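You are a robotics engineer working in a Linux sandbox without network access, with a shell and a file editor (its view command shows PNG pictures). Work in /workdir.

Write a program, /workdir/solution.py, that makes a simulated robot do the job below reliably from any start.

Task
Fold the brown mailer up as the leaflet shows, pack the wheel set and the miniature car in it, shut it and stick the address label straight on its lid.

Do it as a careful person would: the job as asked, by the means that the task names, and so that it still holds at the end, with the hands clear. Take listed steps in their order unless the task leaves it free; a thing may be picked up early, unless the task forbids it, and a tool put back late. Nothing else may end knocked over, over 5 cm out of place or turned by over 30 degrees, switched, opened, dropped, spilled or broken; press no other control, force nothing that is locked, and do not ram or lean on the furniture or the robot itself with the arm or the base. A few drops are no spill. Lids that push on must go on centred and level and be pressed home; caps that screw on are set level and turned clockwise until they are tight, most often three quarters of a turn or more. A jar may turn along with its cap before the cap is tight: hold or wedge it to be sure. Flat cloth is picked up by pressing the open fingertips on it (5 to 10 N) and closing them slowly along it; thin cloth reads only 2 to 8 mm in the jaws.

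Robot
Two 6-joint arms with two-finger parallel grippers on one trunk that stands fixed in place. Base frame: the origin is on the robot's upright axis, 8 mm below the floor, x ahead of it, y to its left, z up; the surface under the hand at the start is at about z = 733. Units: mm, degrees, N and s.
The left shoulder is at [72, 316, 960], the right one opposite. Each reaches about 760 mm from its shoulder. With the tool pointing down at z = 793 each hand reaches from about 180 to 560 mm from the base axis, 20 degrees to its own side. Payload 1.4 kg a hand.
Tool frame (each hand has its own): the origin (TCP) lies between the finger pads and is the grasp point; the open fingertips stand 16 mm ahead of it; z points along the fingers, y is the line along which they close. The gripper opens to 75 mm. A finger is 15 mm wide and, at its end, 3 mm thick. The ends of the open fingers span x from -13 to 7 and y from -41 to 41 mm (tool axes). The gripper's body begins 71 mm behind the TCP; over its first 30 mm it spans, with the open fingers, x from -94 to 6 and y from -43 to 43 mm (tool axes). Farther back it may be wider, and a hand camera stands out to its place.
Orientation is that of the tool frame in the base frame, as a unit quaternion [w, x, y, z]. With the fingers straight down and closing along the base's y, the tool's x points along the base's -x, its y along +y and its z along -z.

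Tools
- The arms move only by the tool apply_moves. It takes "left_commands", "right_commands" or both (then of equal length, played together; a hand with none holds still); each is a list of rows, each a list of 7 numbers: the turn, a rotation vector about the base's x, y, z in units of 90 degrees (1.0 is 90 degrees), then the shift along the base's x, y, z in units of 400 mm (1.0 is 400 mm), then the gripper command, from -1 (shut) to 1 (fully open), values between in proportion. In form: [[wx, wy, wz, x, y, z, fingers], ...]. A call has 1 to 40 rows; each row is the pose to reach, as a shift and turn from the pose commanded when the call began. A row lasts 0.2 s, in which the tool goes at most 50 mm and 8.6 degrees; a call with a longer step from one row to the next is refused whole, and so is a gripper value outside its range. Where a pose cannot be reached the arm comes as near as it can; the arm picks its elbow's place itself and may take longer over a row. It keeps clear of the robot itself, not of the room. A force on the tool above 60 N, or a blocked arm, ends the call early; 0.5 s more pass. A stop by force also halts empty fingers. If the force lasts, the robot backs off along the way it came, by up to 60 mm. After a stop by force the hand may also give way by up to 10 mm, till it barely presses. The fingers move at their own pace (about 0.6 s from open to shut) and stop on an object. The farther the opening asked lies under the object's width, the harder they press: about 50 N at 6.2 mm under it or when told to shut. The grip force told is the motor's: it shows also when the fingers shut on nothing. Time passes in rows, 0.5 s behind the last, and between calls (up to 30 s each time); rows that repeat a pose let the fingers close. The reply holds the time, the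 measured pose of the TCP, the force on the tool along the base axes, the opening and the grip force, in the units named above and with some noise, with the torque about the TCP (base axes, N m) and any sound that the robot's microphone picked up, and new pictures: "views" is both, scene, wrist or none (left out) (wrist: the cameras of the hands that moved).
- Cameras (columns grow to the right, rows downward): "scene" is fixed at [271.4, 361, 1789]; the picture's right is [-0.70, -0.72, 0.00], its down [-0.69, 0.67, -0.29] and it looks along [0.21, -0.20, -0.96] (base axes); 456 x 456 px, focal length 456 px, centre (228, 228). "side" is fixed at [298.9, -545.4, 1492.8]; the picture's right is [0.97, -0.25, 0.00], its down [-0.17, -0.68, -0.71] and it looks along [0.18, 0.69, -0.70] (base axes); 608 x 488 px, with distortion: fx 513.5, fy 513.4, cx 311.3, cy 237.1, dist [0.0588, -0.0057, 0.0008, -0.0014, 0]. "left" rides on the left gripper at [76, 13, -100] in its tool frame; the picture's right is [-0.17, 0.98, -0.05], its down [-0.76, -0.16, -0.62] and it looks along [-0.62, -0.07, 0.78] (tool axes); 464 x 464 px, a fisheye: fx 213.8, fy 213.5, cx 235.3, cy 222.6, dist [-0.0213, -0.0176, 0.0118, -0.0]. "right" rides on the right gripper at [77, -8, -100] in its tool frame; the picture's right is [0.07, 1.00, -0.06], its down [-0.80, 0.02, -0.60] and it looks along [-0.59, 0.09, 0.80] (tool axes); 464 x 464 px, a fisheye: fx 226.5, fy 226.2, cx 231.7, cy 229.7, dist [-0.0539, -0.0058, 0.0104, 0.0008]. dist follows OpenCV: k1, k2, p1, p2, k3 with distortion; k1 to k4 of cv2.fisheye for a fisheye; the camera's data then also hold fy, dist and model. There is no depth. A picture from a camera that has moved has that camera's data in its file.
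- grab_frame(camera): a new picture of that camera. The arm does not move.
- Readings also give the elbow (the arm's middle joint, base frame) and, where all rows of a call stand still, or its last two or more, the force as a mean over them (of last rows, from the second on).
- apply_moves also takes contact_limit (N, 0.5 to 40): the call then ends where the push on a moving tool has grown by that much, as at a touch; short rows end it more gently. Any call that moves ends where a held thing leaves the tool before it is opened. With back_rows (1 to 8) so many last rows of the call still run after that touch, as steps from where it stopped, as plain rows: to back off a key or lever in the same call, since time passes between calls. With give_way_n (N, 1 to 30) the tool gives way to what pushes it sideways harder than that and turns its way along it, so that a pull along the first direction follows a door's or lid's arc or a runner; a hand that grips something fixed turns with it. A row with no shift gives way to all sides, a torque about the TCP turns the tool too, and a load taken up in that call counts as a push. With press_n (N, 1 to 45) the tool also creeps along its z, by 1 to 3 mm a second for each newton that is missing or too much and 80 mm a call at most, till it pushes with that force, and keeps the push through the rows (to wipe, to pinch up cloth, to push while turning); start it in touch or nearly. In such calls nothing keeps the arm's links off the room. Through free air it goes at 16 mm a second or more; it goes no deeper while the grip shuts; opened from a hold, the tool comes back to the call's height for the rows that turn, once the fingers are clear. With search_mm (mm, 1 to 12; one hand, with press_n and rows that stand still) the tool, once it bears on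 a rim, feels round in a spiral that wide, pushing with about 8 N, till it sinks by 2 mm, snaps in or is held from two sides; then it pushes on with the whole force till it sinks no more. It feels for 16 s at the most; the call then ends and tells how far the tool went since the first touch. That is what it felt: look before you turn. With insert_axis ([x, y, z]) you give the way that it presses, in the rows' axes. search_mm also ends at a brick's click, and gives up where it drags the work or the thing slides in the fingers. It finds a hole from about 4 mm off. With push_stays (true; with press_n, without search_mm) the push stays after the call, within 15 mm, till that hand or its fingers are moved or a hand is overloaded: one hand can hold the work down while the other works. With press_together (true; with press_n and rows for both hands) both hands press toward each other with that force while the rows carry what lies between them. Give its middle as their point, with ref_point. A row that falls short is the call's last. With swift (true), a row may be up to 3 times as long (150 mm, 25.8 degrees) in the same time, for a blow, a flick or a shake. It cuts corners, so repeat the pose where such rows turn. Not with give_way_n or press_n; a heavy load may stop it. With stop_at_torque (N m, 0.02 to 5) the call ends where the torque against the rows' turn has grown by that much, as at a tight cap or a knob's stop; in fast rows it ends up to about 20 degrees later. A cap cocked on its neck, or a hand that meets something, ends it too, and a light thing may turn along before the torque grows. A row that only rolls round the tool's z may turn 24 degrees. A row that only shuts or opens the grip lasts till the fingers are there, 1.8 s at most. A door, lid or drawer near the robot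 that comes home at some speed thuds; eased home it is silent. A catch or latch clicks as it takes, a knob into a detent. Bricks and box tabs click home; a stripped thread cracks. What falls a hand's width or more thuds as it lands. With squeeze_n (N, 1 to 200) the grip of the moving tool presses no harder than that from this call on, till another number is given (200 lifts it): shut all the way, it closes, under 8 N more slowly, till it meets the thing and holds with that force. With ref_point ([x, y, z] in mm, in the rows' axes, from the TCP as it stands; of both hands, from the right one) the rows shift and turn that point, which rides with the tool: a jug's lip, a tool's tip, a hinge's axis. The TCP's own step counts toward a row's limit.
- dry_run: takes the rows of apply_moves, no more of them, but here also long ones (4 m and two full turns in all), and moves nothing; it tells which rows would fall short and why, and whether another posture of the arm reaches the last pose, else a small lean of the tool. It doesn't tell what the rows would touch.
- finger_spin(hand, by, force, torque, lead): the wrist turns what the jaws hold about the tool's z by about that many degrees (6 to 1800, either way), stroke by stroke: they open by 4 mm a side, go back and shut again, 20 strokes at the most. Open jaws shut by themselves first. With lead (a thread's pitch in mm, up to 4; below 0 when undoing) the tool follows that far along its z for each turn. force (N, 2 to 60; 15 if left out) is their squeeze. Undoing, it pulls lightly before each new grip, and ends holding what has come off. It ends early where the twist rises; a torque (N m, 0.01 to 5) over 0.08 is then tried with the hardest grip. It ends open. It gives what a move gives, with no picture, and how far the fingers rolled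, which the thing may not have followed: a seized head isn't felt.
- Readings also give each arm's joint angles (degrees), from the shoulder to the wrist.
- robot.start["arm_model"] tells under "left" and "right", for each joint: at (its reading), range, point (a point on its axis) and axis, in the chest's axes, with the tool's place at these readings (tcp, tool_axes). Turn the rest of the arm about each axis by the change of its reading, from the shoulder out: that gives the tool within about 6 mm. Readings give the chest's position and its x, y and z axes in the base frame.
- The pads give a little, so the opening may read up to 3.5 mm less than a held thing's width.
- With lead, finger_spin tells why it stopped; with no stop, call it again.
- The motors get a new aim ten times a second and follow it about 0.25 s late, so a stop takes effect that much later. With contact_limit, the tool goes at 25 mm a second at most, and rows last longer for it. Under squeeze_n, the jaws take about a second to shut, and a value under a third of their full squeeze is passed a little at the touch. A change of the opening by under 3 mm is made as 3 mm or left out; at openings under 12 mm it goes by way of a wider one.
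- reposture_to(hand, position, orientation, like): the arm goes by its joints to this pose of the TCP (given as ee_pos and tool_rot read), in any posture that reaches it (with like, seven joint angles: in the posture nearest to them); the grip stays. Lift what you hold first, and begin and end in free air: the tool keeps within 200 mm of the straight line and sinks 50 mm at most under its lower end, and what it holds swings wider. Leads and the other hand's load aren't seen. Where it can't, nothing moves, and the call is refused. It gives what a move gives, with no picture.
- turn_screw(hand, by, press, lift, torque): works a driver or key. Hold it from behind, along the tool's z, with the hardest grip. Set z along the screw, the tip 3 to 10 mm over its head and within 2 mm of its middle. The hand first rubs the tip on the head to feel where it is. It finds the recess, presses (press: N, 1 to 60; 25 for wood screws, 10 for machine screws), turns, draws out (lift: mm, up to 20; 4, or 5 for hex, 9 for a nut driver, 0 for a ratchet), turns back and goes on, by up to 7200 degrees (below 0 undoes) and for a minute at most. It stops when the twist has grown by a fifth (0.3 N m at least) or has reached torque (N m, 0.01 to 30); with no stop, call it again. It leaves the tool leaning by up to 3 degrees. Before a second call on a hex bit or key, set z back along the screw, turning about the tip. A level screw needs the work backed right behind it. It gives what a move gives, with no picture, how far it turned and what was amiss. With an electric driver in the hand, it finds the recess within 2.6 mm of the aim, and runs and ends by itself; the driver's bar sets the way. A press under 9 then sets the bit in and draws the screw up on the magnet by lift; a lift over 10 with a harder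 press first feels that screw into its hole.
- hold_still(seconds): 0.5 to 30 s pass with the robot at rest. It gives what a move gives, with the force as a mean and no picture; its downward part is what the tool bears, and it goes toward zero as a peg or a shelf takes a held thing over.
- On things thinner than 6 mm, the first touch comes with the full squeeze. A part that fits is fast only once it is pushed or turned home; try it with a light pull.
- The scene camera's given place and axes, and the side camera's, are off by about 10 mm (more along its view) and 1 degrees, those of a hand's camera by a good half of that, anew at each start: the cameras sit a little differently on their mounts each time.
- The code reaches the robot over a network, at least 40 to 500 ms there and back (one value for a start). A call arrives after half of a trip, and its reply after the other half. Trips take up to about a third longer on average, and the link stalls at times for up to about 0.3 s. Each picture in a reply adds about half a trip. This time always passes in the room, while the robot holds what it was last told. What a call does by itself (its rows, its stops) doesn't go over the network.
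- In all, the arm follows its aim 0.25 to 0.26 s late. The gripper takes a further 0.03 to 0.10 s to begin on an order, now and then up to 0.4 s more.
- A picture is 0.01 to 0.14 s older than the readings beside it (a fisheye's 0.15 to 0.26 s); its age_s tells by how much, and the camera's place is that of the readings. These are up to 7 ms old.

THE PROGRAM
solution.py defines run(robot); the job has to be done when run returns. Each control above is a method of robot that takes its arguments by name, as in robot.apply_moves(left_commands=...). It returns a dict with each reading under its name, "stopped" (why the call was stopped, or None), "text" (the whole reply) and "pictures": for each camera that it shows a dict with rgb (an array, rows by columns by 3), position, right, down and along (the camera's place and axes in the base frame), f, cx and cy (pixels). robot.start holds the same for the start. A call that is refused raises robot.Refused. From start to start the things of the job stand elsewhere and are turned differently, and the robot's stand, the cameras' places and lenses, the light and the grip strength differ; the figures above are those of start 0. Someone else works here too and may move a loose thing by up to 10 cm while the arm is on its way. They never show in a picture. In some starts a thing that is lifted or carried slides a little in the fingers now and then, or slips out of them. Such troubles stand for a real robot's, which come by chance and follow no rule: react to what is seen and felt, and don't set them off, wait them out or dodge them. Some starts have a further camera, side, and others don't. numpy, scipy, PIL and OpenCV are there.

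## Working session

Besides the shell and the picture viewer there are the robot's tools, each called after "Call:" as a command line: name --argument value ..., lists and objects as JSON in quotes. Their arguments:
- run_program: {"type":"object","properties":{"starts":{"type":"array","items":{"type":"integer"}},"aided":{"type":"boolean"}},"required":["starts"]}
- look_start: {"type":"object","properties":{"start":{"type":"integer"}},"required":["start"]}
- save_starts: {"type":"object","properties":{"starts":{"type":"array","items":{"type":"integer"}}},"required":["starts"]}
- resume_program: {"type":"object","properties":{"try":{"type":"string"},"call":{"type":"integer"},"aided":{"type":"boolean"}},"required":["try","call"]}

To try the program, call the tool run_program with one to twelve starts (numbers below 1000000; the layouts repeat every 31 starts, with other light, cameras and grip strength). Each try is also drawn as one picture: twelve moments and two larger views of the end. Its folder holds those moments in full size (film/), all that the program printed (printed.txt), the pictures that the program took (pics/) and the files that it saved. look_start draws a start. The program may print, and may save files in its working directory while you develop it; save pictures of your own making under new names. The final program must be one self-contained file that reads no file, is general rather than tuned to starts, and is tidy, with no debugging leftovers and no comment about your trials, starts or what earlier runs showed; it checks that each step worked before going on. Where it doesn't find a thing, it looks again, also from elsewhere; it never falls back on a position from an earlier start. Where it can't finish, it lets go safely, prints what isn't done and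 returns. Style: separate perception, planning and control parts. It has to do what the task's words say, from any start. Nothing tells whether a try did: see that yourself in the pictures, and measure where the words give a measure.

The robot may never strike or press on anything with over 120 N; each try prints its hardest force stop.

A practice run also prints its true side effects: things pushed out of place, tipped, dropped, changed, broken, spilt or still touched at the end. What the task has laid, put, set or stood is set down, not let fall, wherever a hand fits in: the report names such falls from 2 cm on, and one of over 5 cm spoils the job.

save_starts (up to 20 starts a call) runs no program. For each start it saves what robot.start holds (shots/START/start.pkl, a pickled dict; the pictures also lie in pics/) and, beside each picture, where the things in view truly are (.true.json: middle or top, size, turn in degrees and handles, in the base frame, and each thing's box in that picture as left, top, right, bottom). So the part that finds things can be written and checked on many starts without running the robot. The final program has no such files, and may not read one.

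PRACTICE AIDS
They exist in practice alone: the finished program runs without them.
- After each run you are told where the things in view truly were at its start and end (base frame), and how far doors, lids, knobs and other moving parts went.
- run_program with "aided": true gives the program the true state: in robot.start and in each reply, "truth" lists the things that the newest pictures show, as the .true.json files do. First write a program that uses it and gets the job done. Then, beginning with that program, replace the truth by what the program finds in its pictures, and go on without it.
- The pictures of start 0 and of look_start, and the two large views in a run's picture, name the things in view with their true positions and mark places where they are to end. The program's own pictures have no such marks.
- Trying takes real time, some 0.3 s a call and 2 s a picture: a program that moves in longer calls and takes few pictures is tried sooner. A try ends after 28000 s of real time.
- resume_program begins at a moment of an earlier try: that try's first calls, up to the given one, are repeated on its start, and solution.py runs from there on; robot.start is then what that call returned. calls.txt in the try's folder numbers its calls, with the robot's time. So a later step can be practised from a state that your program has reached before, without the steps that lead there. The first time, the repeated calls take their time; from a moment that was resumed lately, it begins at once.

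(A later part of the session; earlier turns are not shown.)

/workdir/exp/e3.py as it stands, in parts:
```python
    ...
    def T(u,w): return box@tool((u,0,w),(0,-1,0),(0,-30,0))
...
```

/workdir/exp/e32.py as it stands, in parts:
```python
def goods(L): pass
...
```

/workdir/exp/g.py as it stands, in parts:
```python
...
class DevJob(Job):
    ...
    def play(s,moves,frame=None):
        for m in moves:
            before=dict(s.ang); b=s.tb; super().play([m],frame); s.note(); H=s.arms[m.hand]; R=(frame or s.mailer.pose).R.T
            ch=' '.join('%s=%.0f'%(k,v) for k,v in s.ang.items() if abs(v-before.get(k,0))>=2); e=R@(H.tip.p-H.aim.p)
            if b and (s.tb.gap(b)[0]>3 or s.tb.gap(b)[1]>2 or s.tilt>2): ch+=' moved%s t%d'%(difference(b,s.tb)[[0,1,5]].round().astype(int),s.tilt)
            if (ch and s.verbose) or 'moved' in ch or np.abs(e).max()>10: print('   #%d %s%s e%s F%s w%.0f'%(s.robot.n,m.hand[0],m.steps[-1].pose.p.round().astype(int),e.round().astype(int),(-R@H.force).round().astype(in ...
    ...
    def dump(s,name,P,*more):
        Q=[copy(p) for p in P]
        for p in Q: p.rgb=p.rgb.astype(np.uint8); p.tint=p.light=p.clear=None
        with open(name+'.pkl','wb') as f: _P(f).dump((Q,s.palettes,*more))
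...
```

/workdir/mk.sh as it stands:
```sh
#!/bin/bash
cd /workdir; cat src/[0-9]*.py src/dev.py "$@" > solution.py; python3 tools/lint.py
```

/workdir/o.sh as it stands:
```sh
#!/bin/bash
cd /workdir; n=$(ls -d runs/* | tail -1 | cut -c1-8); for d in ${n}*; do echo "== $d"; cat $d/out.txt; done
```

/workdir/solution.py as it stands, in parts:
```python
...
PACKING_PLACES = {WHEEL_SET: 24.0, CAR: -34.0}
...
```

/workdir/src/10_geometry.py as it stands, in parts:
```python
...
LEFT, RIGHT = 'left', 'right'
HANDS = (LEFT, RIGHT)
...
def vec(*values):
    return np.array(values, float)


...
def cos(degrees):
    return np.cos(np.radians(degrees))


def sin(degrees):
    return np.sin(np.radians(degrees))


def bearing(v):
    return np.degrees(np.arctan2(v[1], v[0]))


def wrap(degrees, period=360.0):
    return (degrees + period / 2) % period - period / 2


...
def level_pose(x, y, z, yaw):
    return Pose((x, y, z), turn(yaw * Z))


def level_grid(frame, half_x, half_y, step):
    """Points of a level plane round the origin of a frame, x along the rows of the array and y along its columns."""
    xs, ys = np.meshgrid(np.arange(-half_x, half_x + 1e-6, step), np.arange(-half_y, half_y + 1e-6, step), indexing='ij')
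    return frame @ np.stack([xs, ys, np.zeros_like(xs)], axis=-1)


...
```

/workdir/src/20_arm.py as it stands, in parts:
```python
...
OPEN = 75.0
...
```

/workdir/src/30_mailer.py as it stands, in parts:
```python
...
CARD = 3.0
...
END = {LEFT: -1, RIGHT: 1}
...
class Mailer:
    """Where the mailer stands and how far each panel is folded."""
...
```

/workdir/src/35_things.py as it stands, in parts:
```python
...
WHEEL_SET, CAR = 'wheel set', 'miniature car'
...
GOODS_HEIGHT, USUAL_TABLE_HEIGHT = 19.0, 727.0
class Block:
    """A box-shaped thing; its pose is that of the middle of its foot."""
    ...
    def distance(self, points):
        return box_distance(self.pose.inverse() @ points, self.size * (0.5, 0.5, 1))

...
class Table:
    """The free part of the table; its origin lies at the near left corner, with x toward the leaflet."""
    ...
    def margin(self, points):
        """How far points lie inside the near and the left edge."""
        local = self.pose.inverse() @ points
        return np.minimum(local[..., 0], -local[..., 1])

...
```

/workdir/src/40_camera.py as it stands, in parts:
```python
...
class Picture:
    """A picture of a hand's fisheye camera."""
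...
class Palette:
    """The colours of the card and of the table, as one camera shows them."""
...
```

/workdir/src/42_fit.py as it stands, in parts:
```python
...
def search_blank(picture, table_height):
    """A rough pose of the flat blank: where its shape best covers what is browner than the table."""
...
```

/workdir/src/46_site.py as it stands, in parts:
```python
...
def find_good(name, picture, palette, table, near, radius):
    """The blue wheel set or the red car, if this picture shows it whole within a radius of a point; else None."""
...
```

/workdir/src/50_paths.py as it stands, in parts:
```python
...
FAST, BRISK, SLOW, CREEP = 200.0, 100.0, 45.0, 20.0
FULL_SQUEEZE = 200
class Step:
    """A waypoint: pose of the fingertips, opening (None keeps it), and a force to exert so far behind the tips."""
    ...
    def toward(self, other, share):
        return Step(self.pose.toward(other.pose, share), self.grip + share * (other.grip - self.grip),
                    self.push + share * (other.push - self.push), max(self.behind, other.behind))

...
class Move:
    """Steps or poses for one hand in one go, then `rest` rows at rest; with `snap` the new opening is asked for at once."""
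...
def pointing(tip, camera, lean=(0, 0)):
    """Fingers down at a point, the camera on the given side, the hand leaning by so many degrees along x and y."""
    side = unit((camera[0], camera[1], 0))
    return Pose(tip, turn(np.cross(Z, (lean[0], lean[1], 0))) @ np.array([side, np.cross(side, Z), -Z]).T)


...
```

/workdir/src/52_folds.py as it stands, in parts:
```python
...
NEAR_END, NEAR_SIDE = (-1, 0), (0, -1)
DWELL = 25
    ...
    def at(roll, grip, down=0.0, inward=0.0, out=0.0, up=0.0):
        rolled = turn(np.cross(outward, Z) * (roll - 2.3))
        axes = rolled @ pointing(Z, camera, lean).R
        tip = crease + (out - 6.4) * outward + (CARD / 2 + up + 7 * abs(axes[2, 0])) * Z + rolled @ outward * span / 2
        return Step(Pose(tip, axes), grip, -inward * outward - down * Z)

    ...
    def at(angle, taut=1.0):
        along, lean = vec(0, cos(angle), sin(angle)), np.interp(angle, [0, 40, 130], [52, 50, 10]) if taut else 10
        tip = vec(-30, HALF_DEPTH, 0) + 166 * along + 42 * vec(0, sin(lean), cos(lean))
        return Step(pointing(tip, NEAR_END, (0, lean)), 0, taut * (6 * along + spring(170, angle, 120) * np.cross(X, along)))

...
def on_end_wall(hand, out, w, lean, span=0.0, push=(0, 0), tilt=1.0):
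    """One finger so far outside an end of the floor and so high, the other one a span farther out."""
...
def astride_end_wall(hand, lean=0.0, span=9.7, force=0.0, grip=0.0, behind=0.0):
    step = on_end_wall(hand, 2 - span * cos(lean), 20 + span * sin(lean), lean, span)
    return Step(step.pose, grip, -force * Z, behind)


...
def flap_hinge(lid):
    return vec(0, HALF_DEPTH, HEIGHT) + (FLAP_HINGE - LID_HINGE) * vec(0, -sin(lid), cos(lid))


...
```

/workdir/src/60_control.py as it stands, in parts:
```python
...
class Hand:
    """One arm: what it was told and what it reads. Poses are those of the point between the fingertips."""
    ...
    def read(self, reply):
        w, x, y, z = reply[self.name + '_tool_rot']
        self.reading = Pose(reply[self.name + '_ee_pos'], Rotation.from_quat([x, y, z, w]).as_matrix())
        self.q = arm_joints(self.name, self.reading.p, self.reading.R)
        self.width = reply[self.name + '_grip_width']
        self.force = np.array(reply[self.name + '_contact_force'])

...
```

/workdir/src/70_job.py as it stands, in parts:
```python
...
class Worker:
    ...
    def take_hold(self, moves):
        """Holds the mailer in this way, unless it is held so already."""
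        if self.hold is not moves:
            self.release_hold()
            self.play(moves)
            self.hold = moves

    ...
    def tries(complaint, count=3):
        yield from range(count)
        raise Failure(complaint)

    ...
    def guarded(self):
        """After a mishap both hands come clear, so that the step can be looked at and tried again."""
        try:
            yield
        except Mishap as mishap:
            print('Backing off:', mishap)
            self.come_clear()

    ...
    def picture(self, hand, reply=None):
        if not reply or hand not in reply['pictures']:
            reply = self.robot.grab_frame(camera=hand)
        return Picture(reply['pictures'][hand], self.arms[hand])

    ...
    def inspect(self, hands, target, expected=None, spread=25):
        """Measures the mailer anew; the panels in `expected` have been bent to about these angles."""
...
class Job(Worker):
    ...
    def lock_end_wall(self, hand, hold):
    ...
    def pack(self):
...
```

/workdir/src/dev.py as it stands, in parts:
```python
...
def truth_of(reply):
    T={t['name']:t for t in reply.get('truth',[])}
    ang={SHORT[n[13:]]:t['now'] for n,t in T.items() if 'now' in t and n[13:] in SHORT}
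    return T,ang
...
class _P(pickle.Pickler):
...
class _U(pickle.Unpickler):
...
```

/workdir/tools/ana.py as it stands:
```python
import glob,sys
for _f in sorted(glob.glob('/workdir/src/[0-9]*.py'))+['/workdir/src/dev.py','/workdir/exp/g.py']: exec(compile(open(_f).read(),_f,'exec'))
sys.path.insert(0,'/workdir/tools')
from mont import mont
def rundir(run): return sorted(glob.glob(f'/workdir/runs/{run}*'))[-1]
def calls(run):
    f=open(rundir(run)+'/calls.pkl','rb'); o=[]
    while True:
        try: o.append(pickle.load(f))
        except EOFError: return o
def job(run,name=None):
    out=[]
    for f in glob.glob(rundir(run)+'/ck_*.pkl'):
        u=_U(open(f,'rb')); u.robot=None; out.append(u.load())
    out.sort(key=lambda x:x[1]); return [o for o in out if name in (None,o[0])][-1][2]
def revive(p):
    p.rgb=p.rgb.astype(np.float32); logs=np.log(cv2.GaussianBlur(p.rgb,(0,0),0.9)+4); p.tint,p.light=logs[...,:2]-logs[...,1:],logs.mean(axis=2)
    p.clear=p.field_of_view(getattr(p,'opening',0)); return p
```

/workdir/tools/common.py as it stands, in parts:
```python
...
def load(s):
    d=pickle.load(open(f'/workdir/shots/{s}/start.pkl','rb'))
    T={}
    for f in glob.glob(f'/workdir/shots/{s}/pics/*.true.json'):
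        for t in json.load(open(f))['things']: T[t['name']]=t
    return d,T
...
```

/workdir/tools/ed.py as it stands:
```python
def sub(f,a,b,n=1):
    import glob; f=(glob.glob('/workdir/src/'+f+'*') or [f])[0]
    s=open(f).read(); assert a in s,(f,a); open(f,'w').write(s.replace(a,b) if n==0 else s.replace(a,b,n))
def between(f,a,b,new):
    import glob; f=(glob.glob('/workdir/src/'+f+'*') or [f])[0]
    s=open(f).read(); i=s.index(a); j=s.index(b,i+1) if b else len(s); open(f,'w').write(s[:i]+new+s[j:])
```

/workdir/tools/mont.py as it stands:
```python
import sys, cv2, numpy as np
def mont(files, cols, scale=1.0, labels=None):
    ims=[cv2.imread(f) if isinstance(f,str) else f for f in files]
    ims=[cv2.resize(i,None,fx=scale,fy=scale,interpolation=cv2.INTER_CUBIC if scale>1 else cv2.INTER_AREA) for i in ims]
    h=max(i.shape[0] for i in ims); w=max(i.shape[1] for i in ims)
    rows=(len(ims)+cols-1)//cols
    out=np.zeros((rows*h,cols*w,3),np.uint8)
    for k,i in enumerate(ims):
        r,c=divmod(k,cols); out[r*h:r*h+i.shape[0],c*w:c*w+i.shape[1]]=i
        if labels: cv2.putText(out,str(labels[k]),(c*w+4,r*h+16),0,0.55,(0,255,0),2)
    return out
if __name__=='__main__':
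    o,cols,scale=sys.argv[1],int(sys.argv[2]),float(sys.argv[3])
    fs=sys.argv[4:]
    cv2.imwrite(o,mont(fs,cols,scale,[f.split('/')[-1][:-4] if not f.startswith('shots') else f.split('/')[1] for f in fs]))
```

```bash
cd /workdir && python3 - <<'EOF'
exec(open('tools/ed.py').read())
between('52_','def astride_end_wall(','def flap_hinge(','''def astride_end_wall(hand, span=0.0, force=0.0, lean=0.0, up=0.0):
    """The fingers on both sides of the doubled wall, shut or a span apart, and the palm on its top."""
    width = max(span, 9.7)
    step = on_end_wall(hand, 2 - width * cos(lean), 20 + up + width * sin(lean), lean, width)
    return Step(step.pose, span, -force * Z, behind=74)


def roll_end_wall(hand, lying):
    """Raises the outer wall, from flat or from half up, and leads the inner wall down over the ears."""
    def between(inner, outer, push=(0, 0)):
        across = vec(*outer) - inner
        return on_end_wall(hand, *inner, -bearing(across), min(OPEN, np.hypot(*across)), push)

    under = [on_end_wall(hand, *place, tilt=0) for place in ((145, 45, 30), (140, 4, 30), (124, 4, 30), (114, 12, 38), (106, 24, 50))]
    up = [on_end_wall(hand, out, w, lean, 0, (-w / 150, out / 150), tilt)
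          for out, w, lean, tilt in ((98, 42, 62, 0.1), (80, 68, 70, 0.4), (50, 90, 68, 0.8), (12, 103, 60, 1))]
    over = []
    for angle in range(15, 106, 15):
        out, w, radius = (np.interp(angle, [0, 90, 135], values) for values in ((4, 2, -2), (68, 66, 68), (40, 36, 39)))
        outer = np.interp(angle, [15, 45, 135], [25, 8, 4]), np.interp(angle, [15, 90, 135], [50, 30, 15])
        over.append(between((out - radius * sin(angle), w + radius * cos(angle)), outer, (-2 * cos(angle), -2 * sin(angle))))
    over += [between((-34, 48), (3, 20), (1, -2)), between((-28, 38), (3, 18), (2, -3))]
    over += [astride_end_wall(hand, span, 3, lean) for span, lean in ((34, 30), (30, 20), (28, 10))]
    path = under + up + over if lying else [between((50, 90), (80, 22)), between((0, 98), (30, 30))] + over[2:]
    return [Move(hand, path[:1], FAST), Move(hand, path[1:])]


def square_end_wall(hand):
    """The palm bends the top strip square before the fingers shut; a slanting strip would wedge on the ears."""
    return [Move(hand, [astride_end_wall(hand, 28, 3)], rest=2, squeeze_n=FULL_SQUEEZE),
            Move(hand, [astride_end_wall(hand, 28, 20)], rest=DWELL), Move(hand, [astride_end_wall(hand, 28, 3)], rest=1),
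            Move(hand, [astride_end_wall(hand, force=3)], rest=5, snap=True, squeeze_n=10)]


def ease_end_wall(hand, up):
    """The tabs jam on the floor unless the fingers draw the inner wall up a little as they squeeze it."""
    return [Move(hand, [astride_end_wall(hand, up=up)], rest=3)]


def press_end_wall(hand, force):
    """The palm presses the wall down, the fingers only guiding it, so that its tabs enter the floor."""
    light, hard = (astride_end_wall(hand, force=value) for value in (10, force))
    firm = light.toward(hard, 0.7)
    return [Move(hand, [light], rest=2, squeeze_n=6), Move(hand, [firm] * 5 + [hard] * 10 + [light], rest=2)]


def leave_end_wall(hand):
    free = [pointing((u * END[hand], v, w), NEAR_SIDE, (0, -25)) for u, v, w in ((80, -10, 40), (85, -25, 95))]
    return [Move(hand, [astride_end_wall(hand)]), Move(hand, [astride_end_wall(hand, 40)], rest=2, squeeze_n=FULL_SQUEEZE),
            Move(hand, free, BRISK)]


''')
between('70_','    def lock_end_wall(','    def pack(','''    def lock_end_wall(self, hand, hold):
        panels = [hand + ' ' + panel for panel in ('outer', 'top', 'inner')]
        self.arms.sounds = ''
        for _ in self.tries('the %s end wall does not lock' % hand):
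            with self.guarded():
                self.take_hold(hold)
                self.inspect([hand], (100 * END[hand], 0, 10))
                self.play(roll_end_wall(hand, lying=self.mailer.angles.get(panels[0], 0) < 25))
                self.press_tabs_home(hand)
                self.play(leave_end_wall(hand))
            if 'click' in self.arms.sounds:
                self.inspect([hand], (70 * END[hand], 0, 20), dict.fromkeys(panels + [hand + ' front ear', hand + ' back ear'], 90), 0)
                return
            self.inspect([hand], (100 * END[hand], 0, 20), dict(zip(panels, (52, 36, 68))), 40)

    def press_tabs_home(self, hand):
        for _ in range(3):
            self.play(square_end_wall(hand))
            if self.arms[hand].width < 2 * CARD:
                return
            for up in range(2, 15, 2):
                if self.arms[hand].width > 14:
                    self.play(ease_end_wall(hand, up))
            for force in (28, 44):
                self.play(press_end_wall(hand, force))
                if 'click' in self.arms.sounds:
                    return

''')
EOF
./mk.sh exp/g.py
```

```text
Traceback (most recent call last):
  File "/workdir/tools/lint.py", line 2, in <module>
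    src=open('/workdir/solution.py').read(); G={}; exec(compile(src,'solution.py','exec'),G); G['workloads']()
                                                                                              ~~~~~~~~~~~~~~^^
  File "solution.py", line 1222, in workloads
    LEFT: Workload(GRIP_FOR_TURNING + HOLD_FOR_EARS + HOLD_FOR_ROLLING + end_wall(LEFT) + draw_walls_in(LEFT), [walls_up], 420, 0, FACING),
                                                                         ~~~~~~~~^^^^^^
  File "solution.py", line 1213, in end_wall
    return prise(hand, 'inner') + fold_ear(hand, 'back') + fold_ear(hand, 'front') + roll_end_wall(hand)
                                                                                     ~~~~~~~~~~~~~^^^^^^
TypeError: roll_end_wall() missing 1 required positional argument: 'lying'
```

Call:
resume_program --try "067_start4" --call 178 --aided true

```text
start 4: the program ran to its end; ended at 421 s after 0 calls; force stops 0; side effects: swap box right side is still touched; swap box right inner is still touched; picture: runs/070_start4/film.png
truly, at the start (base frame, mm): brown mailer middle [443.0, -83.0, 720.0], turned 84.0 degrees; wheel set middle [380.0, 141.0, 727.0], turned -25.0 degrees; brown mailer inside top [439.0, -83.0, 722.0], turned 84.0 degrees; miniature car middle [541.0, 326.0, 728.0], turned 157.0 degrees; address label middle [382.0, -356.0, 794.0], turned -125.0 degrees; brown mailer left lid wing middle [264.0, -165.0, 720.0], turned to 0.0 degrees (shut 90.0, open 0.0); brown mailer left back ear middle [348.0, -182.0, 720.0], turned to 0.0 degrees (shut 90.0, open 0.0); brown mailer lid middle [275.0, -65.0, 720.0], turned to -0.0 degrees (shut 90.0, open 0.0); brown mailer back wall middle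 [358.0, -74.0, 720.0], turned to -0.0 degrees (shut 90.0, open 0.0); brown mailer right lid wing middle [286.0, 35.0, 720.0], turned to 0.0 degrees (shut 90.0, open 0.0); brown mailer left outer wall middle [430.0, -203.0, 720.0], turned to -0.0 degrees (shut 90.0, open 0.0); brown mailer tuck flap middle [196.0, -56.0, 720.0], turned to -0.0 degrees (shut 90.0, open 0.0); brown mailer left wall top middle [426.0, -237.0, 720.0], turned to 0.0 degrees (shut 90.0, open 0.0); brown mailer left inner wall middle [422.0, -271.0, 720.0], turned to 0.0 degrees (shut 90.0, open 0.0); brown mailer right back ear middle [372.0, 34.0, 720.0], turned to 0.0 degrees (shut 90.0, open 0.0); label feeder middle [417.0, -381.0, 756.0], turned -125.0 degrees
truly, at the end (base frame, mm): brown mailer middle [423.0, 38.0, 720.0], turned -90.0 degrees; wheel set middle [626.0, 186.0, 727.0], turned -11.0 degrees; brown mailer inside top [427.0, 38.0, 722.0], turned -90.0 degrees; miniature car middle [541.0, 326.0, 728.0], turned 157.0 degrees; address label middle [382.0, -356.0, 794.0], turned -125.0 degrees; brown mailer right wall top middle [423.0, -117.0, 720.0], turned to -0.1 degrees (shut 90.0, open 0.0); brown mailer right outer wall middle [423.0, -82.0, 720.0], turned to -0.0 degrees (shut 90.0, open 0.0); brown mailer right inner wall middle [423.0, -151.0, 720.0], turned to 0.1 degrees (shut 90.0, open 0.0); brown mailer right front ear middle [357.0, -70.0, 748.0], turned to -12.7 degrees (shut 90.0, open 0.0); brown mailer right back ear middle [493.0, -69.0, 747.0], turned to -18.3 degrees (shut 90.0, open 0.0); brown mailer right lid wing middle [513.0, -62.0, 829.0], turned to 0.0 degrees (shut 90.0, open 0.0); brown mailer front wall middle [361.0, 38.0, 750.0],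 turned to 74.8 degrees (shut 90.0, open 0.0); brown mailer back wall middle [487.0, 38.0, 750.0], turned to 71.9 degrees (shut 90.0, open 0.0); brown mailer left lid wing middle [513.0, 138.0, 829.0], turned to 0.1 degrees (shut 90.0, open 0.0); brown mailer left front ear middle [384.0, 119.0, 755.0], turned to 100.6 degrees (shut 90.0, open 0.0); brown mailer lid middle [513.0, 38.0, 829.0], turned to -1.1 degrees (shut 90.0, open 0.0)
truly, parts that move: brown mailer left lid wing turns from 90 (shut) to 0 (open) degrees: 0 at the start, 0 to 0.1 on the way, 0.1 at the end; brown mailer left back ear turns from 90 (shut) to 0 (open) degrees: 0 at the start, 0 to 0 on the way, 0 at the end; brown mailer lid turns from 90 (shut) to 0 (open) degrees: -0 at the start, -1.1 to -0 on the way, -1.1 at the end; brown mailer back wall turns from 90 (shut) to 0 (open) degrees: -0 at the start, -0 to 71.9 on the way, 71.9 at the end; brown mailer right lid wing turns from 90 (shut) to 0 (open) degrees: 0 at the start, 0 to 0 on the way, 0 at the end; brown mailer left outer wall turns from 90 (shut) to 0 (open) degrees: -0 at the start, -0 to -0 on the way, -0 at the end; brown mailer tuck flap turns from 90 (shut) to 0 (open) degrees: -0 at the start, -0 to -0 on the way, -0 at the end; brown mailer left wall top turns from 90 (shut) to 0 (open) degrees: 0 at the start, 0 to 0 on the way, 0 at the end
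```

```bash
cd /workdir && ./o.sh | cut -c1-200
```

```text
== runs/070_start4
resumed fold_left_ears 067_start4 0.30
File "solution.py", line 2051, in run | File "solution.py", line 1222, in workloads | File "solution.py", line 1213, in end_wall | TypeError: roll_end_wall() missing 1 required positional argument: 'l
```

```bash
cd /workdir && sed -i "s/+ roll_end_wall(hand)$/+ roll_end_wall(hand, True) + square_end_wall(hand)/" src/56_stations.py && ./mk.sh exp/g.py
```

```text
(no output)
```

Call:
resume_program --try "067_start4" --call 178 --aided true

```text
start 4: the program ran to its end; ended at 752 s after 136 calls; force stops 0; side effects: none; picture: runs/071_start4/film.png
truly, at the start (base frame, mm): brown mailer middle [443.0, -83.0, 720.0], turned 84.0 degrees; wheel set middle [380.0, 141.0, 727.0], turned -25.0 degrees; brown mailer inside top [439.0, -83.0, 722.0], turned 84.0 degrees; miniature car middle [541.0, 326.0, 728.0], turned 157.0 degrees; address label middle [382.0, -356.0, 794.0], turned -125.0 degrees; brown mailer left lid wing middle [264.0, -165.0, 720.0], turned to 0.0 degrees (shut 90.0, open 0.0); brown mailer left back ear middle [348.0, -182.0, 720.0], turned to 0.0 degrees (shut 90.0, open 0.0); brown mailer lid middle [275.0, -65.0, 720.0], turned to -0.0 degrees (shut 90.0, open 0.0); brown mailer back wall middle [358.0, -74.0, 720.0], turned to -0.0 degrees (shut 90.0, open 0.0); brown mailer right lid wing middle [286.0, 35.0, 720.0], turned to 0.0 degrees (shut 90.0, open 0.0); brown mailer left outer wall middle [430.0, -203.0, 720.0], turned to -0.0 degrees (shut 90.0, open 0.0); brown mailer tuck flap middle [196.0, -56.0, 720.0], turned to -0.0 degrees (shut 90.0, open 0.0); brown mailer left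 wall top middle [426.0, -237.0, 720.0], turned to 0.0 degrees (shut 90.0, open 0.0); brown mailer left inner wall middle [422.0, -271.0, 720.0], turned to 0.0 degrees (shut 90.0, open 0.0); brown mailer right back ear middle [372.0, 34.0, 720.0], turned to 0.0 degrees (shut 90.0, open 0.0); label feeder middle [417.0, -381.0, 756.0], turned -125.0 degrees
truly, at the end (base frame, mm): brown mailer middle [421.0, 42.0, 720.0], turned -89.0 degrees; wheel set middle [626.0, 186.0, 727.0], turned -11.0 degrees; brown mailer inside top [425.0, 42.0, 722.0], turned -89.0 degrees; miniature car middle [541.0, 326.0, 728.0], turned 157.0 degrees; address label middle [382.0, -356.0, 794.0], turned -125.0 degrees; brown mailer left lid wing middle [475.0, 143.0, 835.0], turned to 0.1 degrees (shut 90.0, open 0.0); brown mailer tuck flap middle [486.0, 43.0, 914.0], turned to -15.0 degrees (shut 90.0, open 0.0); brown mailer lid middle [477.0, 43.0, 835.0], turned to -0.7 degrees (shut 90.0, open 0.0); brown mailer left wall top middle [419.0, 127.0, 784.0], turned to 84.0 degrees (shut 90.0, open 0.0); brown mailer left back ear middle [449.0, 127.0, 751.0], turned to 89.5 degrees (shut 90.0, open 0.0); brown mailer left outer wall middle [419.0, 130.0, 752.0], turned to 89.6 degrees (shut 90.0, open 0.0); brown mailer left inner wall middle [419.0, 123.0, 753.0], turned to 95.3 degrees (shut 90.0, open 0.0); brown mailer back wall middle [475.0, 43.0, 752.0], turned to 89.1 degrees (shut 90.0, open 0.0); brown mailer left front ear middle [389.0, 126.0, 751.0], turned to 89.5 degrees (shut 90.0, open 0.0); brown mailer right lid wing middle [480.0, -57.0, 835.0], turned to -1.3 degrees (shut 90.0, open 0.0); brown mailer front wall middle [367.0, 40.0, 751.0], turned to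 89.2 degrees (shut 90.0, open 0.0)
truly, parts that move: brown mailer left lid wing turns from 90 (shut) to 0 (open) degrees: 0 at the start, 0 to 0.1 on the way, 0.1 at the end; brown mailer left back ear turns from 90 (shut) to 0 (open) degrees: 0 at the start, 0 to 99.2 on the way, 89.5 at the end; brown mailer lid turns from 90 (shut) to 0 (open) degrees: -0 at the start, -1.4 to -0 on the way, -0.7 at the end; brown mailer back wall turns from 90 (shut) to 0 (open) degrees: -0 at the start, -0 to 89.1 on the way, 89.1 at the end; brown mailer right lid wing turns from 90 (shut) to 0 (open) degrees: 0 at the start, -1.3 to 0 on the way, -1.3 at the end; brown mailer left outer wall turns from 90 (shut) to 0 (open) degrees: -0 at the start, -0 to 91.2 on the way, 89.6 at the end; brown mailer tuck flap turns from 90 (shut) to 0 (open) degrees: -0 at the start, -15 to -0 on the way, -15 at the end; brown mailer left wall top turns from 90 (shut) to 0 (open) degrees: 0 at the start, 0 to 91.4 on the way, 84 at the end
```

```bash
cd /workdir && ./o.sh | cut -c1-200
```

```text
== runs/071_start4
resumed fold_left_ears 067_start4 0.30
   #181 l[-64   0  59] e[0 0 0] F[-1  1 -8] w34 B=78 F=83
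   #182 l[-64   0  53] e[-1  0  1] F[ 0  1 -9] w18 B=82 F=89
   #183 l[-64   0  98] e[ 2 -1  1] F[ 1 -1  3] w19 F=86 lfe=101
 #190 fit 133/243 [ 0.4  0.6 -0.1] F=76(86)
   #193 l[-77  30  22] e[0 3 1] F[ 0 -1 -1] w28 lbe=89 lO=89 lT=84 lI=74 lfe=90
   #195 l[-76  30  20] e[ 1 -1 -4] F[ -1  -3 -16] w28 lT=91 lI=71
   #197 l[-85  30  20] e[ 6  0 -3] F[-2 -2 -2] w22 lT=86 lI=80
   #198 l[-85  30  22] e[ 5 -2 -5] F[-1 -2  0] w20 lT=82 lI=86
   #199 l[-85  30  24] e[ 3 -3 -7] F[-1 -2  2] w18 lT=76 lI=95
   #200 l[-85  30  26] e[ 1 -5 -8] F[-1 -2  3] w15 lT=72 lI=102
   #201 l[-85  30  28] e[-1 -7 -9] F[-2 -2  9] w9 lI=110
   #202 l[-85  30  20] e[-1 -5 -3] F[ -1   2 -10] w9 lT=76 lI=104
#203 heard: click, click
   #203 l[-85  30  20] e[-1 -5 -3] F[  0   3 -11] w9 B=88 lT=84 lI=97 F=88
 #207 fit 148/217 [-0.3  0.5 -0.7] lbe=90(90) lfe=90(90) lO=90(90) lT=88(83) lI=90(96)
== checkpoint roll_left_wall call 207 t=489
 #215 fit 120/156 [-0.9 -0.7  0.1]
   #223 r[185   0  12] e[11 -4  2] F[-2  1 -9] w75 rI=11
 #225 fit 184/242 [-0.3  0.2 -0.3] rI=14(14)
 #238 fit 135/192 [ 0.1 -0.3 -0.2] rbe=94(100) rfe=96(98)
== checkpoint fold_right_ears call 238 t=563
 #239 fit 158/237 [-0.6  0.1 -0.3]
   #242 r[77 30 22] e[-1  3  2] F[-1  2 -3] w28 rbe=91 rO=89 rI=58 rT=98 rfe=91
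   #243 r[76 30 20] e[-1  2  0] F[ 0  0 -3] w28 rI=61
   #246 r[85 30 20] e[-7  0 -3] F[ 2  0 -3] w23 rI=76 rT=89
   #247 r[85 30 22] e[-6 -1 -5] F[ 2 -3  2] w22 rI=79 rT=86
   #249 r[85 30 26] e[-4 -2 -6] F[ 1 -2  2] w20 rI=86 rT=82
   #251 r[85 30 30] e[-3 -4 -9] F[ 1 -2  4] w18 rI=93 rT=77
   #252 r[85 30 32] e[ -2  -4 -10] F[ 1 -2  4] w17 rI=96
   #253 r[85 30 34] e[ -1  -5 -11] F[ 1 -1  4] w16 rI=100 rT=73
   #259 r[76 30 20] e[ 3 -5 -3] F[ -1   2 -24] w28 rI=97
   #261 r[85 30 20] e[-2 -5 -4] F[ 1  1 -7] w20 rI=90 rT=79
   #262 r[85 30 22] e[ 0 -5 -5] F[ 0 -1  0] w17 rI=98 rT=74
   #264 r[85 30 26] e[ 0 -5 -8] F[ 0 -1  1] w16 rI=100
   #265 r[85 30 28] e[ 0 -5 -9] F[ 1 -1  1] w15 rI=102
   #266 r[85 30 30] e[  0  -5 -10] F[ 1 -3  2] w14 
   #267 r[85 30 32] e[  1  -6 -11] F[ 0 -1  1] w11 rI=108
   #272 r[76 30 20] e[ 4 -5 -2] F[-1  1 -2] w28 rI=93
   #273 r[76 30 20] e[ 0 -5 -5] F[  0   0 -20] w28 rI=71 rT=92
   #275 r[85 30 20] e[-4 -5 -5] F[ 1  0 -7] w23 rI=81 rT=85
   #278 r[85 30 26] e[ 0 -5 -7] F[ 0 -1  1] w16 rI=99 rT=73
   #279 r[85 30 28] e[ 1 -6 -8] F[ 0 -1  2] w12 rI=106 rT=70
 #287 fit 162/252 [0.4 0.3 0.5] rbe=99(90) rfe=99(90) rO=90(90) rT=36(70) rI=69(107)
 #288 fit 189/235 [ 1.4 -0.3  0.5]
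   #293 r[76 30 20] e[ 5 -5 -2] F[ 1  0 -2] w27 rI=93 rT=75
   #295 r[85 30 22] e[-4 -5 -5] F[ 0 -1 -1] w17 rI=98 rT=74
   #296 r[85 30 24] e[-2 -5 -6] F[ 1 -1  0] w11 rI=108 rT=69
   #298 r[85 30 20] e[-3 -5 -3] F[  1   1 -12] w9 rI=102 rT=78
#300 heard: click, click
   #300 r[85 30 20] e[-3 -4 -4] F[  1   0 -14] w9 rI=97 rT=83
 #304 fit 201/237 [-0.   0.7  0.3] rbe=89(90) rfe=89(90) rO=89(90) rT=89(83) rI=90(96)
== checkpoint roll_right_wall call 304 t=731
 #308 fit 164/236 [-2.7 -0.6 -0.7]
File "solution.py", line 2040, in locate_good | File "solution.py", line 1648, in locate_good | File "solution.py", line 1540, in tries | <run_path>.Failure: the wheel set was not found
```

```bash
cd /workdir && python3 - <<'EOF'
exec(open('/workdir/tools/ana.py').read())
C=calls('071'); ims=[C[i-178][2]['pictures']['left']['rgb'][...,::-1].copy() for i in range(309,315) if 'left' in C[i-178][2]['pictures']]
cv2.imwrite('v/a.png',mont(ims[:3],3,.9))
EOF
```

```text
(no output)
```

View /workdir/v/a.png

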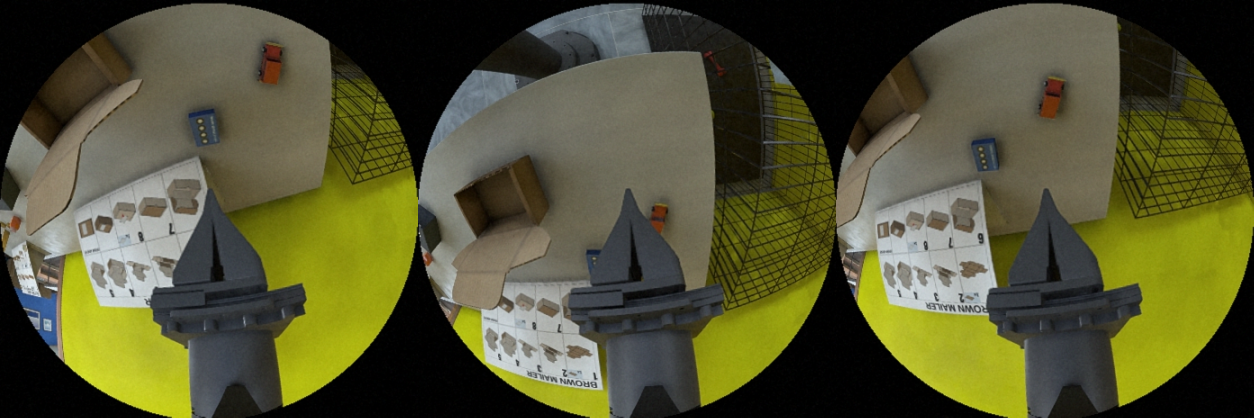

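```bash
cd /workdir && cat >> tools/ana.py <<'EOF'
def pic(J,reply,hand):
    H=J.arms[hand]; H.read(reply); H.torque=np.zeros(6); return Picture(reply['pictures'][hand],H)
EOF
python3 - <<'EOF'
exec(open('/workdir/tools/ana.py').read())
C=calls('071'); J=job('071'); ims=[]
for i in (309,311):
    p=pic(J,C[i-178][2],LEFT); pal=J.palettes[LEFT]; near=J.goods[WHEEL_SET].pose.p
    grid=level_grid(level_pose(near[0],near[1],J.table_height+13,0),70,70,1.5); t=p.at(p.tint-pal.table,grid)
    print(near,np.median(t[:12].reshape(-1,2),axis=0)*100,np.percentile(t[35:60,40:55].reshape(-1,2),[20,50,80],axis=0).T*100)
    red,yellow=np.moveaxis(t,2,0); m=((red<-.15)&(red+yellow<-.45))
    ims+=[p.at(p.rgb,grid)[...,::-1].astype(np.uint8),np.dstack([m*255,m*255,p.at(p.clear,grid)*100]).astype(np.uint8)]
    print(find_good(WHEEL_SET,p,pal,J.table,near,250))
cv2.imwrite('v/a.png',mont(ims,4,3))
EOF
```

```text
[617.4 188.1 720.9] [4.3 9.2] [[-14.9 -10.7   0.9]
 [-25.8 -14.4  11.7]]
None
[617.4 188.1 720.9] [4.3 8.1] [[-16.5  -8.9   1.9]
 [-24.6 -11.7  14.8]]
None
```

View /workdir/v/a.png

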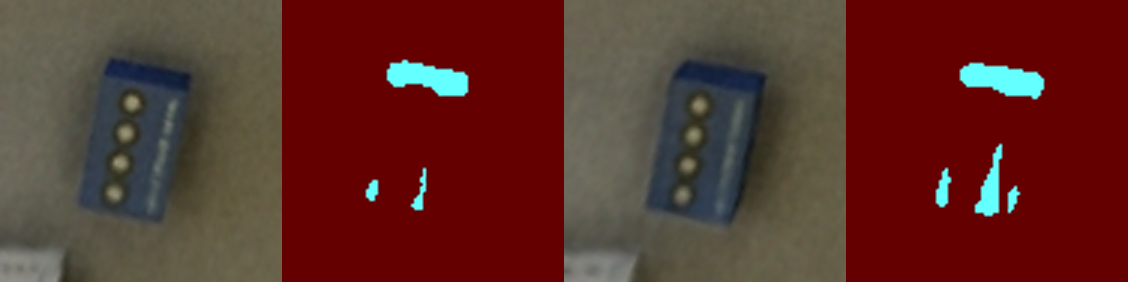

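```bash
cd /workdir && cat tools/common.py; python3 - <<'EOF'
exec(open('tools/ed.py').read())
between('46_','def find_good(',None,'''def find_good(name, picture, palette, table, near, radius):
    """The blue wheel set or the red car, if this picture shows it whole within a radius of a point; else None."""
    step = 1.5
    grid = level_grid(level_pose(near[0], near[1], near[2] + 0.7 * GOODS_HEIGHT, 0), radius, radius, step)
    seen = (picture.at(picture.clear, grid) > 0.99) & (table.margin(grid) > -25) & (table.feeder.distance(grid) > 30)
    colour = good_colour(name, picture.at(picture.tint - palette.table, grid), palette, seen)
    mask = cv2.morphologyEx(cv2.medianBlur((colour > 0.5).astype(np.uint8), 3), cv2.MORPH_CLOSE, np.ones((9, 9)))
    inner, found = cv2.erode(seen.astype(np.uint8), np.ones((5, 5)), borderValue=0), []
    for outline in cv2.findContours(cv2.medianBlur(mask, 5), cv2.RETR_EXTERNAL, cv2.CHAIN_APPROX_NONE)[0]:
        columns, rows = outline[:, 0].T
        middle, (length, width), yaw = cv2.minAreaRect(grid[rows, columns, :2].astype(np.float32))
        if length < width:
            length, width, yaw = width, length, yaw + 90
        good = Block(level_pose(*middle, near[2], yaw), (length, width, GOODS_HEIGHT))
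        if 50 < length < 110 and 16 < width < 75 and inner[rows, columns].all():
            found.append((np.percentile(colour[good.distance(grid) < 0], 75), good))
    strength, good = max(found, key=lambda entry: entry[0], default=(0, None))
    return good if strength > 0.8 else None


def good_colour(name, tint, palette, seen):
    """How strongly tints, given against the table's, show a good's colour: one is typical, a half is its outline."""
    bare = seen & (np.abs(tint).max(axis=2) < 0.14)
    red, yellow = np.moveaxis(tint - (np.median(tint[bare], axis=0) if bare.any() else 0), 2, 0)
    if name == WHEEL_SET:
        return seen * np.minimum(-red / 0.12, -(red + yellow) / 0.46)
    return seen * (red - (palette.card - palette.table)[0]) / 0.5
''')
EOF
cat > tools/tgoods.py <<'EOF'
exec(open('/workdir/tools/ana.py').read())
import json
tb=Table(level_pose(0,2000,0,0),2000,Block(level_pose(0,0,0,0),(1,1,1))); E={n:[] for n in PACKING_PLACES}; miss=[]; ims=[]
def test(tag,p,pal,T,z):
    for n in PACKING_PLACES:
        if n not in T: continue
        c=np.array(T[n]['centre'],float); ring=c+np.array([(55*cos(a),55*sin(a),0) for a in range(0,360,30)])
        if p.at(p.clear,ring).min()<1 or np.linalg.norm(p.pose.p-c)>520: continue
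        g=find_good(n,p,pal,tb,vec(c[0],c[1],z),200)
        if g is None or abs(wrap(g.pose.yaw-T[n]['yaw'],180))>10: miss.append(tag+n[0]); ims.append(p.at(p.rgb,level_grid(level_pose(*c,0),70,70,1.2))[...,::-1].astype(np.uint8))
        else: E[n].append([*(g.size[:2]-sorted(T[n]['size'][:2])[::-1]),wrap(g.pose.yaw-T[n]['yaw'],180)])
if not os.path.exists('v/goods.pkl'):
    D=[]
    for s in range(40):
        st=pickle.load(open(f'shots/{s}/start.pkl','rb')); T={}
        for f in glob.glob(f'shots/{s}/pics/*.true.json'):
            j=json.load(open(f)); T.update({t['name']:t for t in (j if isinstance(j,list) else j.get('things',j.get('truth')))})
        z=T['brown mailer']['centre'][2]; b=Mailer(level_pose(*T['brown mailer']['centre'],T['brown mailer']['yaw']))
        P={h:Picture(st['pictures'][h],Hand(h,st)) for h in HANDS}; pr=Palette(P[RIGHT],search_blank(P[RIGHT],z))
        for h in HANDS:
            pal=copy(pr)
            if h==LEFT: c=np.array(T[WHEEL_SET]['centre'])*.5+.5*np.array(T[CAR]['centre']); g=level_grid(level_pose(*c,0),60,60,4); pal.table=np.median(P[h].at(P[h].tint,g)[P[h].at(P[h].light,g)>np.median(P[h].at(P[h].light,g))],axis=0); pal.card=pal.table+pr.card-pr.table
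            D.append((f'{s}{h[0]}',P[h],pal,T,z))
    with open('v/goods.pkl','wb') as f: _P(f).dump(D)
for d in _U(open('v/goods.pkl','rb')).load(): test(*d)
C=calls('071'); J=job('071')
for i in (309,311): test('071',pic(J,C[i-178][2],LEFT),J.palettes[LEFT],truth_of(C[i-178][2])[0],721)
for n in E: print(n,len(E[n]),np.mean(E[n],axis=0),np.std(E[n],axis=0),np.abs(E[n]).max(axis=0))
print(miss)
if ims: cv2.imwrite('v/a.png',mont(ims,10,1,miss))
EOF
python3 tools/tgoods.py
```

```text
import json,glob,pickle,numpy as np,cv2
def load(s):
    d=pickle.load(open(f'/workdir/shots/{s}/start.pkl','rb'))
    T={}
    for f in glob.glob(f'/workdir/shots/{s}/pics/*.true.json'):
        for t in json.load(open(f))['things']: T[t['name']]=t
    return d,T
def project(p,P):
    P=np.asarray(P,float); sh=P.shape[:-1]
    Q=(P.reshape(-1,3)-np.array(p['position']))@np.array([p['right'],p['down'],p['along']]).T
    x,y,z=Q.T
    m=p.get('model'); f=p['f']; fy=p.get('fy',f)
    if m=='fisheye':
        r=np.hypot(x,y)+1e-9; th=np.arctan2(r,z); k=p['dist']
        td=th*(1+k[0]*th**2+k[1]*th**4+k[2]*th**6+k[3]*th**8)
        u,v=x/r*td,y/r*td
    else:
        u,v=x/z,y/z
        if m=='radial':
            k1,k2,p1,p2,k3=p['dist']; r2=u*u+v*v; g=1+k1*r2+k2*r2**2+k3*r2**3
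            u,v=u*g+2*p1*u*v+p2*(r2+2*u*u),v*g+p1*(r2+2*v*v)+2*p2*u*v
    return np.stack([u*f+p['cx'],v*fy+p['cy']],-1).reshape(sh+(2,))
def warp(p,P,interp=cv2.INTER_CUBIC):
    uv=(project(p,P)-0.5).astype(np.float32)
    return cv2.remap(np.ascontiguousarray(p['rgb'][...,::-1]),uv[...,0],uv[...,1],interp)
wheel set 12 [10.8  8.3 -1. ] [9.1 6.7 2.7] [39.  23.1  7. ]
miniature car 23 [-5.2 -2.8  0.3] [4.3 3.4 2.6] [15.4  8.7  7.5]
['16lw']
```

```bash
cd /workdir && python3 - <<'EOF'
exec(open('tools/ed.py').read())
sub('52_','[astride_end_wall(hand, up=up)], rest=3)','[astride_end_wall(hand, up=up)], rest=3, squeeze_n=min(50, 8 + 4 * up))')
sub('70_','if self.arms[hand].width > 14:','if self.arms[hand].width > 10.2:')
EOF
./mk.sh exp/g.py
```

```text
(no output)
```

Call:
resume_program --try "071_start4" --call 238 --aided true

```text
start 4: the program ran to its end; ended at 798 s after 98 calls; force stops 0; side effects: none; picture: runs/072_start4/film.png
truly, at the start (base frame, mm): brown mailer middle [443.0, -83.0, 720.0], turned 84.0 degrees; wheel set middle [380.0, 141.0, 727.0], turned -25.0 degrees; brown mailer inside top [439.0, -83.0, 722.0], turned 84.0 degrees; miniature car middle [541.0, 326.0, 728.0], turned 157.0 degrees; address label middle [382.0, -356.0, 794.0], turned -125.0 degrees; brown mailer left lid wing middle [264.0, -165.0, 720.0], turned to 0.0 degrees (shut 90.0, open 0.0); brown mailer left back ear middle [348.0, -182.0, 720.0], turned to 0.0 degrees (shut 90.0, open 0.0); brown mailer lid middle [275.0, -65.0, 720.0], turned to -0.0 degrees (shut 90.0, open 0.0); brown mailer back wall middle [358.0, -74.0, 720.0], turned to -0.0 degrees (shut 90.0, open 0.0); brown mailer right lid wing middle [286.0, 35.0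, 720.0], turned to 0.0 degrees (shut 90.0, open 0.0); brown mailer left outer wall middle [430.0, -203.0, 720.0], turned to -0.0 degrees (shut 90.0, open 0.0); brown mailer tuck flap middle [196.0, -56.0, 720.0], turned to -0.0 degrees (shut 90.0, open 0.0); brown mailer left wall top middle [426.0, -237.0, 720.0], turned to 0.0 degrees (shut 90.0, open 0.0); brown mailer left inner wall middle [422.0, -271.0, 720.0], turned to 0.0 degrees (shut 90.0, open 0.0); brown mailer right back ear middle [372.0, 34.0, 720.0], turned to 0.0 degrees (shut 90.0, open 0.0); label feeder middle [417.0, -381.0, 756.0], turned -125.0 degrees
truly, at the end (base frame, mm): brown mailer middle [413.0, 41.0, 720.0], turned -85.0 degrees; brown mailer inside top [417.0, 42.0, 722.0], turned -85.0 degrees; address label middle [382.0, -356.0, 794.0], turned -125.0 degrees; brown mailer left wall top middle [406.0, 126.0, 784.0], turned to 83.5 degrees (shut 90.0, open 0.0); brown mailer right wall top middle [420.0, -43.0, 784.0], turned to 83.2 degrees (shut 90.0, open 0.0); brown mailer left lid wing middle [409.0, 117.0, 758.0], turned to 94.2 degrees (shut 90.0, open 0.0); brown mailer left front ear middle [376.0, 124.0, 751.0], turned to 89.5 degrees (shut 90.0, open 0.0); brown mailer right front ear middle [390.0, -46.0, 751.0], turned to 89.5 degrees (shut 90.0, open 0.0); brown mailer right lid wing middle [421.0, -34.0, 758.0], turned to 93.4 degrees (shut 90.0, open 0.0); brown mailer left inner wall middle [407.0, 123.0, 753.0], turned to 95.8 degrees (shut 90.0, open 0.0); brown mailer left outer wall middle [406.0, 130.0, 752.0], turned to 89.6 degrees (shut 90.0, open 0.0); brown mailer lid middle [414.0, 41.0, 781.0], turned to 91.5 degrees (shut 90.0, open 0.0); brown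 mailer right inner wall middle [420.0, -40.0, 753.0], turned to 96.1 degrees (shut 90.0, open 0.0); brown mailer right outer wall middle [421.0, -47.0, 752.0], turned to 89.6 degrees (shut 90.0, open 0.0); brown mailer left back ear middle [436.0, 129.0, 750.0], turned to 89.5 degrees (shut 90.0, open 0.0); brown mailer front wall middle [360.0, 37.0, 751.0], turned to 89.3 degrees (shut 90.0, open 0.0)
truly, parts that move: brown mailer left lid wing turns from 90 (shut) to 0 (open) degrees: 0 at the start, -7.7 to 161.9 on the way, 94.2 at the end; brown mailer left back ear turns from 90 (shut) to 0 (open) degrees: 0 at the start, 0 to 99.2 on the way, 89.5 at the end; brown mailer lid turns from 90 (shut) to 0 (open) degrees: -0 at the start, -33.5 to 91.5 on the way, 91.5 at the end; brown mailer back wall turns from 90 (shut) to 0 (open) degrees: -0 at the start, -0 to 91.2 on the way, 91.1 at the end; brown mailer right lid wing turns from 90 (shut) to 0 (open) degrees: 0 at the start, -1.3 to 160.5 on the way, 93.4 at the end; brown mailer left outer wall turns from 90 (shut) to 0 (open) degrees: -0 at the start, -0 to 91.2 on the way, 89.6 at the end; brown mailer tuck flap turns from 90 (shut) to 0 (open) degrees: -0 at the start, -16.4 to 123.8 on the way, 88.1 at the end; brown mailer left wall top turns from 90 (shut) to 0 (open) degrees: 0 at the start, 0 to 91.4 on the way, 83.5 at the end
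```

```bash
cd /workdir && ./o.sh | cut -c1-200
```

```text
== runs/072_start4
resumed fold_right_ears 071_start4 0.10
 #239 fit 156/239 [ 0.2 -0.1 -0.4]
   #242 r[77 30 22] e[0 3 3] F[-2  1 -3] w27 rbe=91 rO=89 rI=60 rT=98 rfe=91
   #243 r[76 30 20] e[-1  3  1] F[-2  1 -3] w27 rI=63
   #246 r[85 30 20] e[-8  2 -2] F[ 0 -2 -2] w23 rI=76 rT=88
   #247 r[85 30 22] e[-6  2 -3] F[ 1 -1  1] w20 rI=86 rT=82
   #248 r[85 30 24] e[-4  1 -4] F[ 1 -2 -1] w14 rI=102 rT=71
   #249 r[85 30 26] e[-1 -1 -6] F[ 2 -2  3] w9 rI=107 rT=73
   #250 r[85 30 20] e[-1 -1 -2] F[ 1  1 -9] w9 rI=105 rT=76
#251 heard: click, click
   #251 r[85 30 20] e[-2 -1 -2] F[  0   2 -12] w9 rI=97 rT=83
 #255 fit 202/228 [ 0.8 -0.3 -0.2] rbe=90(90) rfe=90(90) rO=90(90) rT=87(83) rI=89(96)
== checkpoint roll_right_wall call 255 t=607
 #259 fit 166/239 [-2.8 -0.3 -0.8]
 #260 wheel [616. 187.] 169 [79. 46.] err [-0.3 -2.1] 0
   #266 l[412  22 733] e[-1  0  0] F[ 1  0 -2] w43  moved[ 0 -8  5] t0
 #270 fit 177/241 [-2.3 -0.9 -0.5]
 #271 minia [535. 326.] 158 [69. 26.] err [ 4.1 -2.1] 1
== checkpoint pack call 280 t=660
 #281 fit 378/570 [ 1.9 -1.1  0.1]
   #291 l[-35 101 134] e[ 2 -2 14] F[ 2  2 -3] w2 lW=-8 lid=-34 B=85 flap=124 moved[ 1  3 -1] t0
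   #292 l[-35   8 173] e[-1  3  2] F[ 0 -2  0] w2 lW=-1 lid=6 B=91 flap=69
   #293 l[-35  26 175] e[0 1 0] F[ 0  0 -1] w51 lid=-2 flap=72
   #298 l[-81  44 123] e[ 2 -2 -3] F[ 1 -2  2] w63 lW=96
   #299 l[-38  48 123] e[-1  1  0] F[ 2  1 -1] w17 lW=162
   #300 l[-81  44 123] e[1 0 0] F[-1  2  0] w62 lW=95
 #304 fit 480/580 [ 2.  -1.1  0.2] lid=2(-1) flap=71(72) lW=92(94)
   #312 r[ 81  44 123] e[ 0  0 -3] F[-3 -2  1] w63 lid=1 rW=90
   #313 r[ 38  48 123] e[3 1 0] F[-1  2 -1] w17 lid=-2 rW=160
   #314 r[ 81  44 123] e[0 0 0] F[0 4 0] w62 rW=94
 #318 fit 519/582 [ 0.7 -1.   0.4] rW=95(94)
== checkpoint crease_lid call 318 t=759
   #321 l[-15  41 163] e[ 1 -7  1] F[-1 -2 -1] w75 lid=1 flap=86
   #322 l[-15  21 155] e[ 1 -7  3] F[-1 -2 -2] w45 lid=10 moved[ 1 -3  0] t0
   #323 l[-15  12 141] e[ 2 -9 10] F[ 0 -1 -2] w45 lid=18 flap=83
   #324 l[-15   4 125] e[ 2 -9 10] F[ 1  0 -2] w50 lid=24 flap=97 moved[ 0 -4  1] t0
   #325 l[-15  -6 112] e[  4 -10   9] F[ 0  0 -4] w50 lid=35 flap=101
   #326 l[-15 -15  98] e[  5 -10   6] F[ 0 -1 -3] w50 lid=48 flap=103
   #327 l[-15 -19  89] e[  6 -10   4] F[ 0  0 -3] w50 lid=57
   #328 l[-15 -22  78] e[12 -3 13] F[ 2 -1 -5] w50 flap=104 moved[6 7 0] t0
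   #329 l[-15 -23  70] e[15  0 13] F[ 0 -1 -5] w50 lid=63 moved[3 3 0] t0
   #330 l[-15 -36  67] e[11  2  9] F[ 0  1 -2] w75 lid=66
   #331 l[-15 -42  60] e[ 1 -2 -1] F[ 1  1 -6] w75 lid=91 flap=88 moved[-11  -2   1] t0
 #336 fit 434/555 [ 1.  -0.8 -0. ] lid=90(92) flap=85(88)
== checkpoint shut call 336 t=798
```

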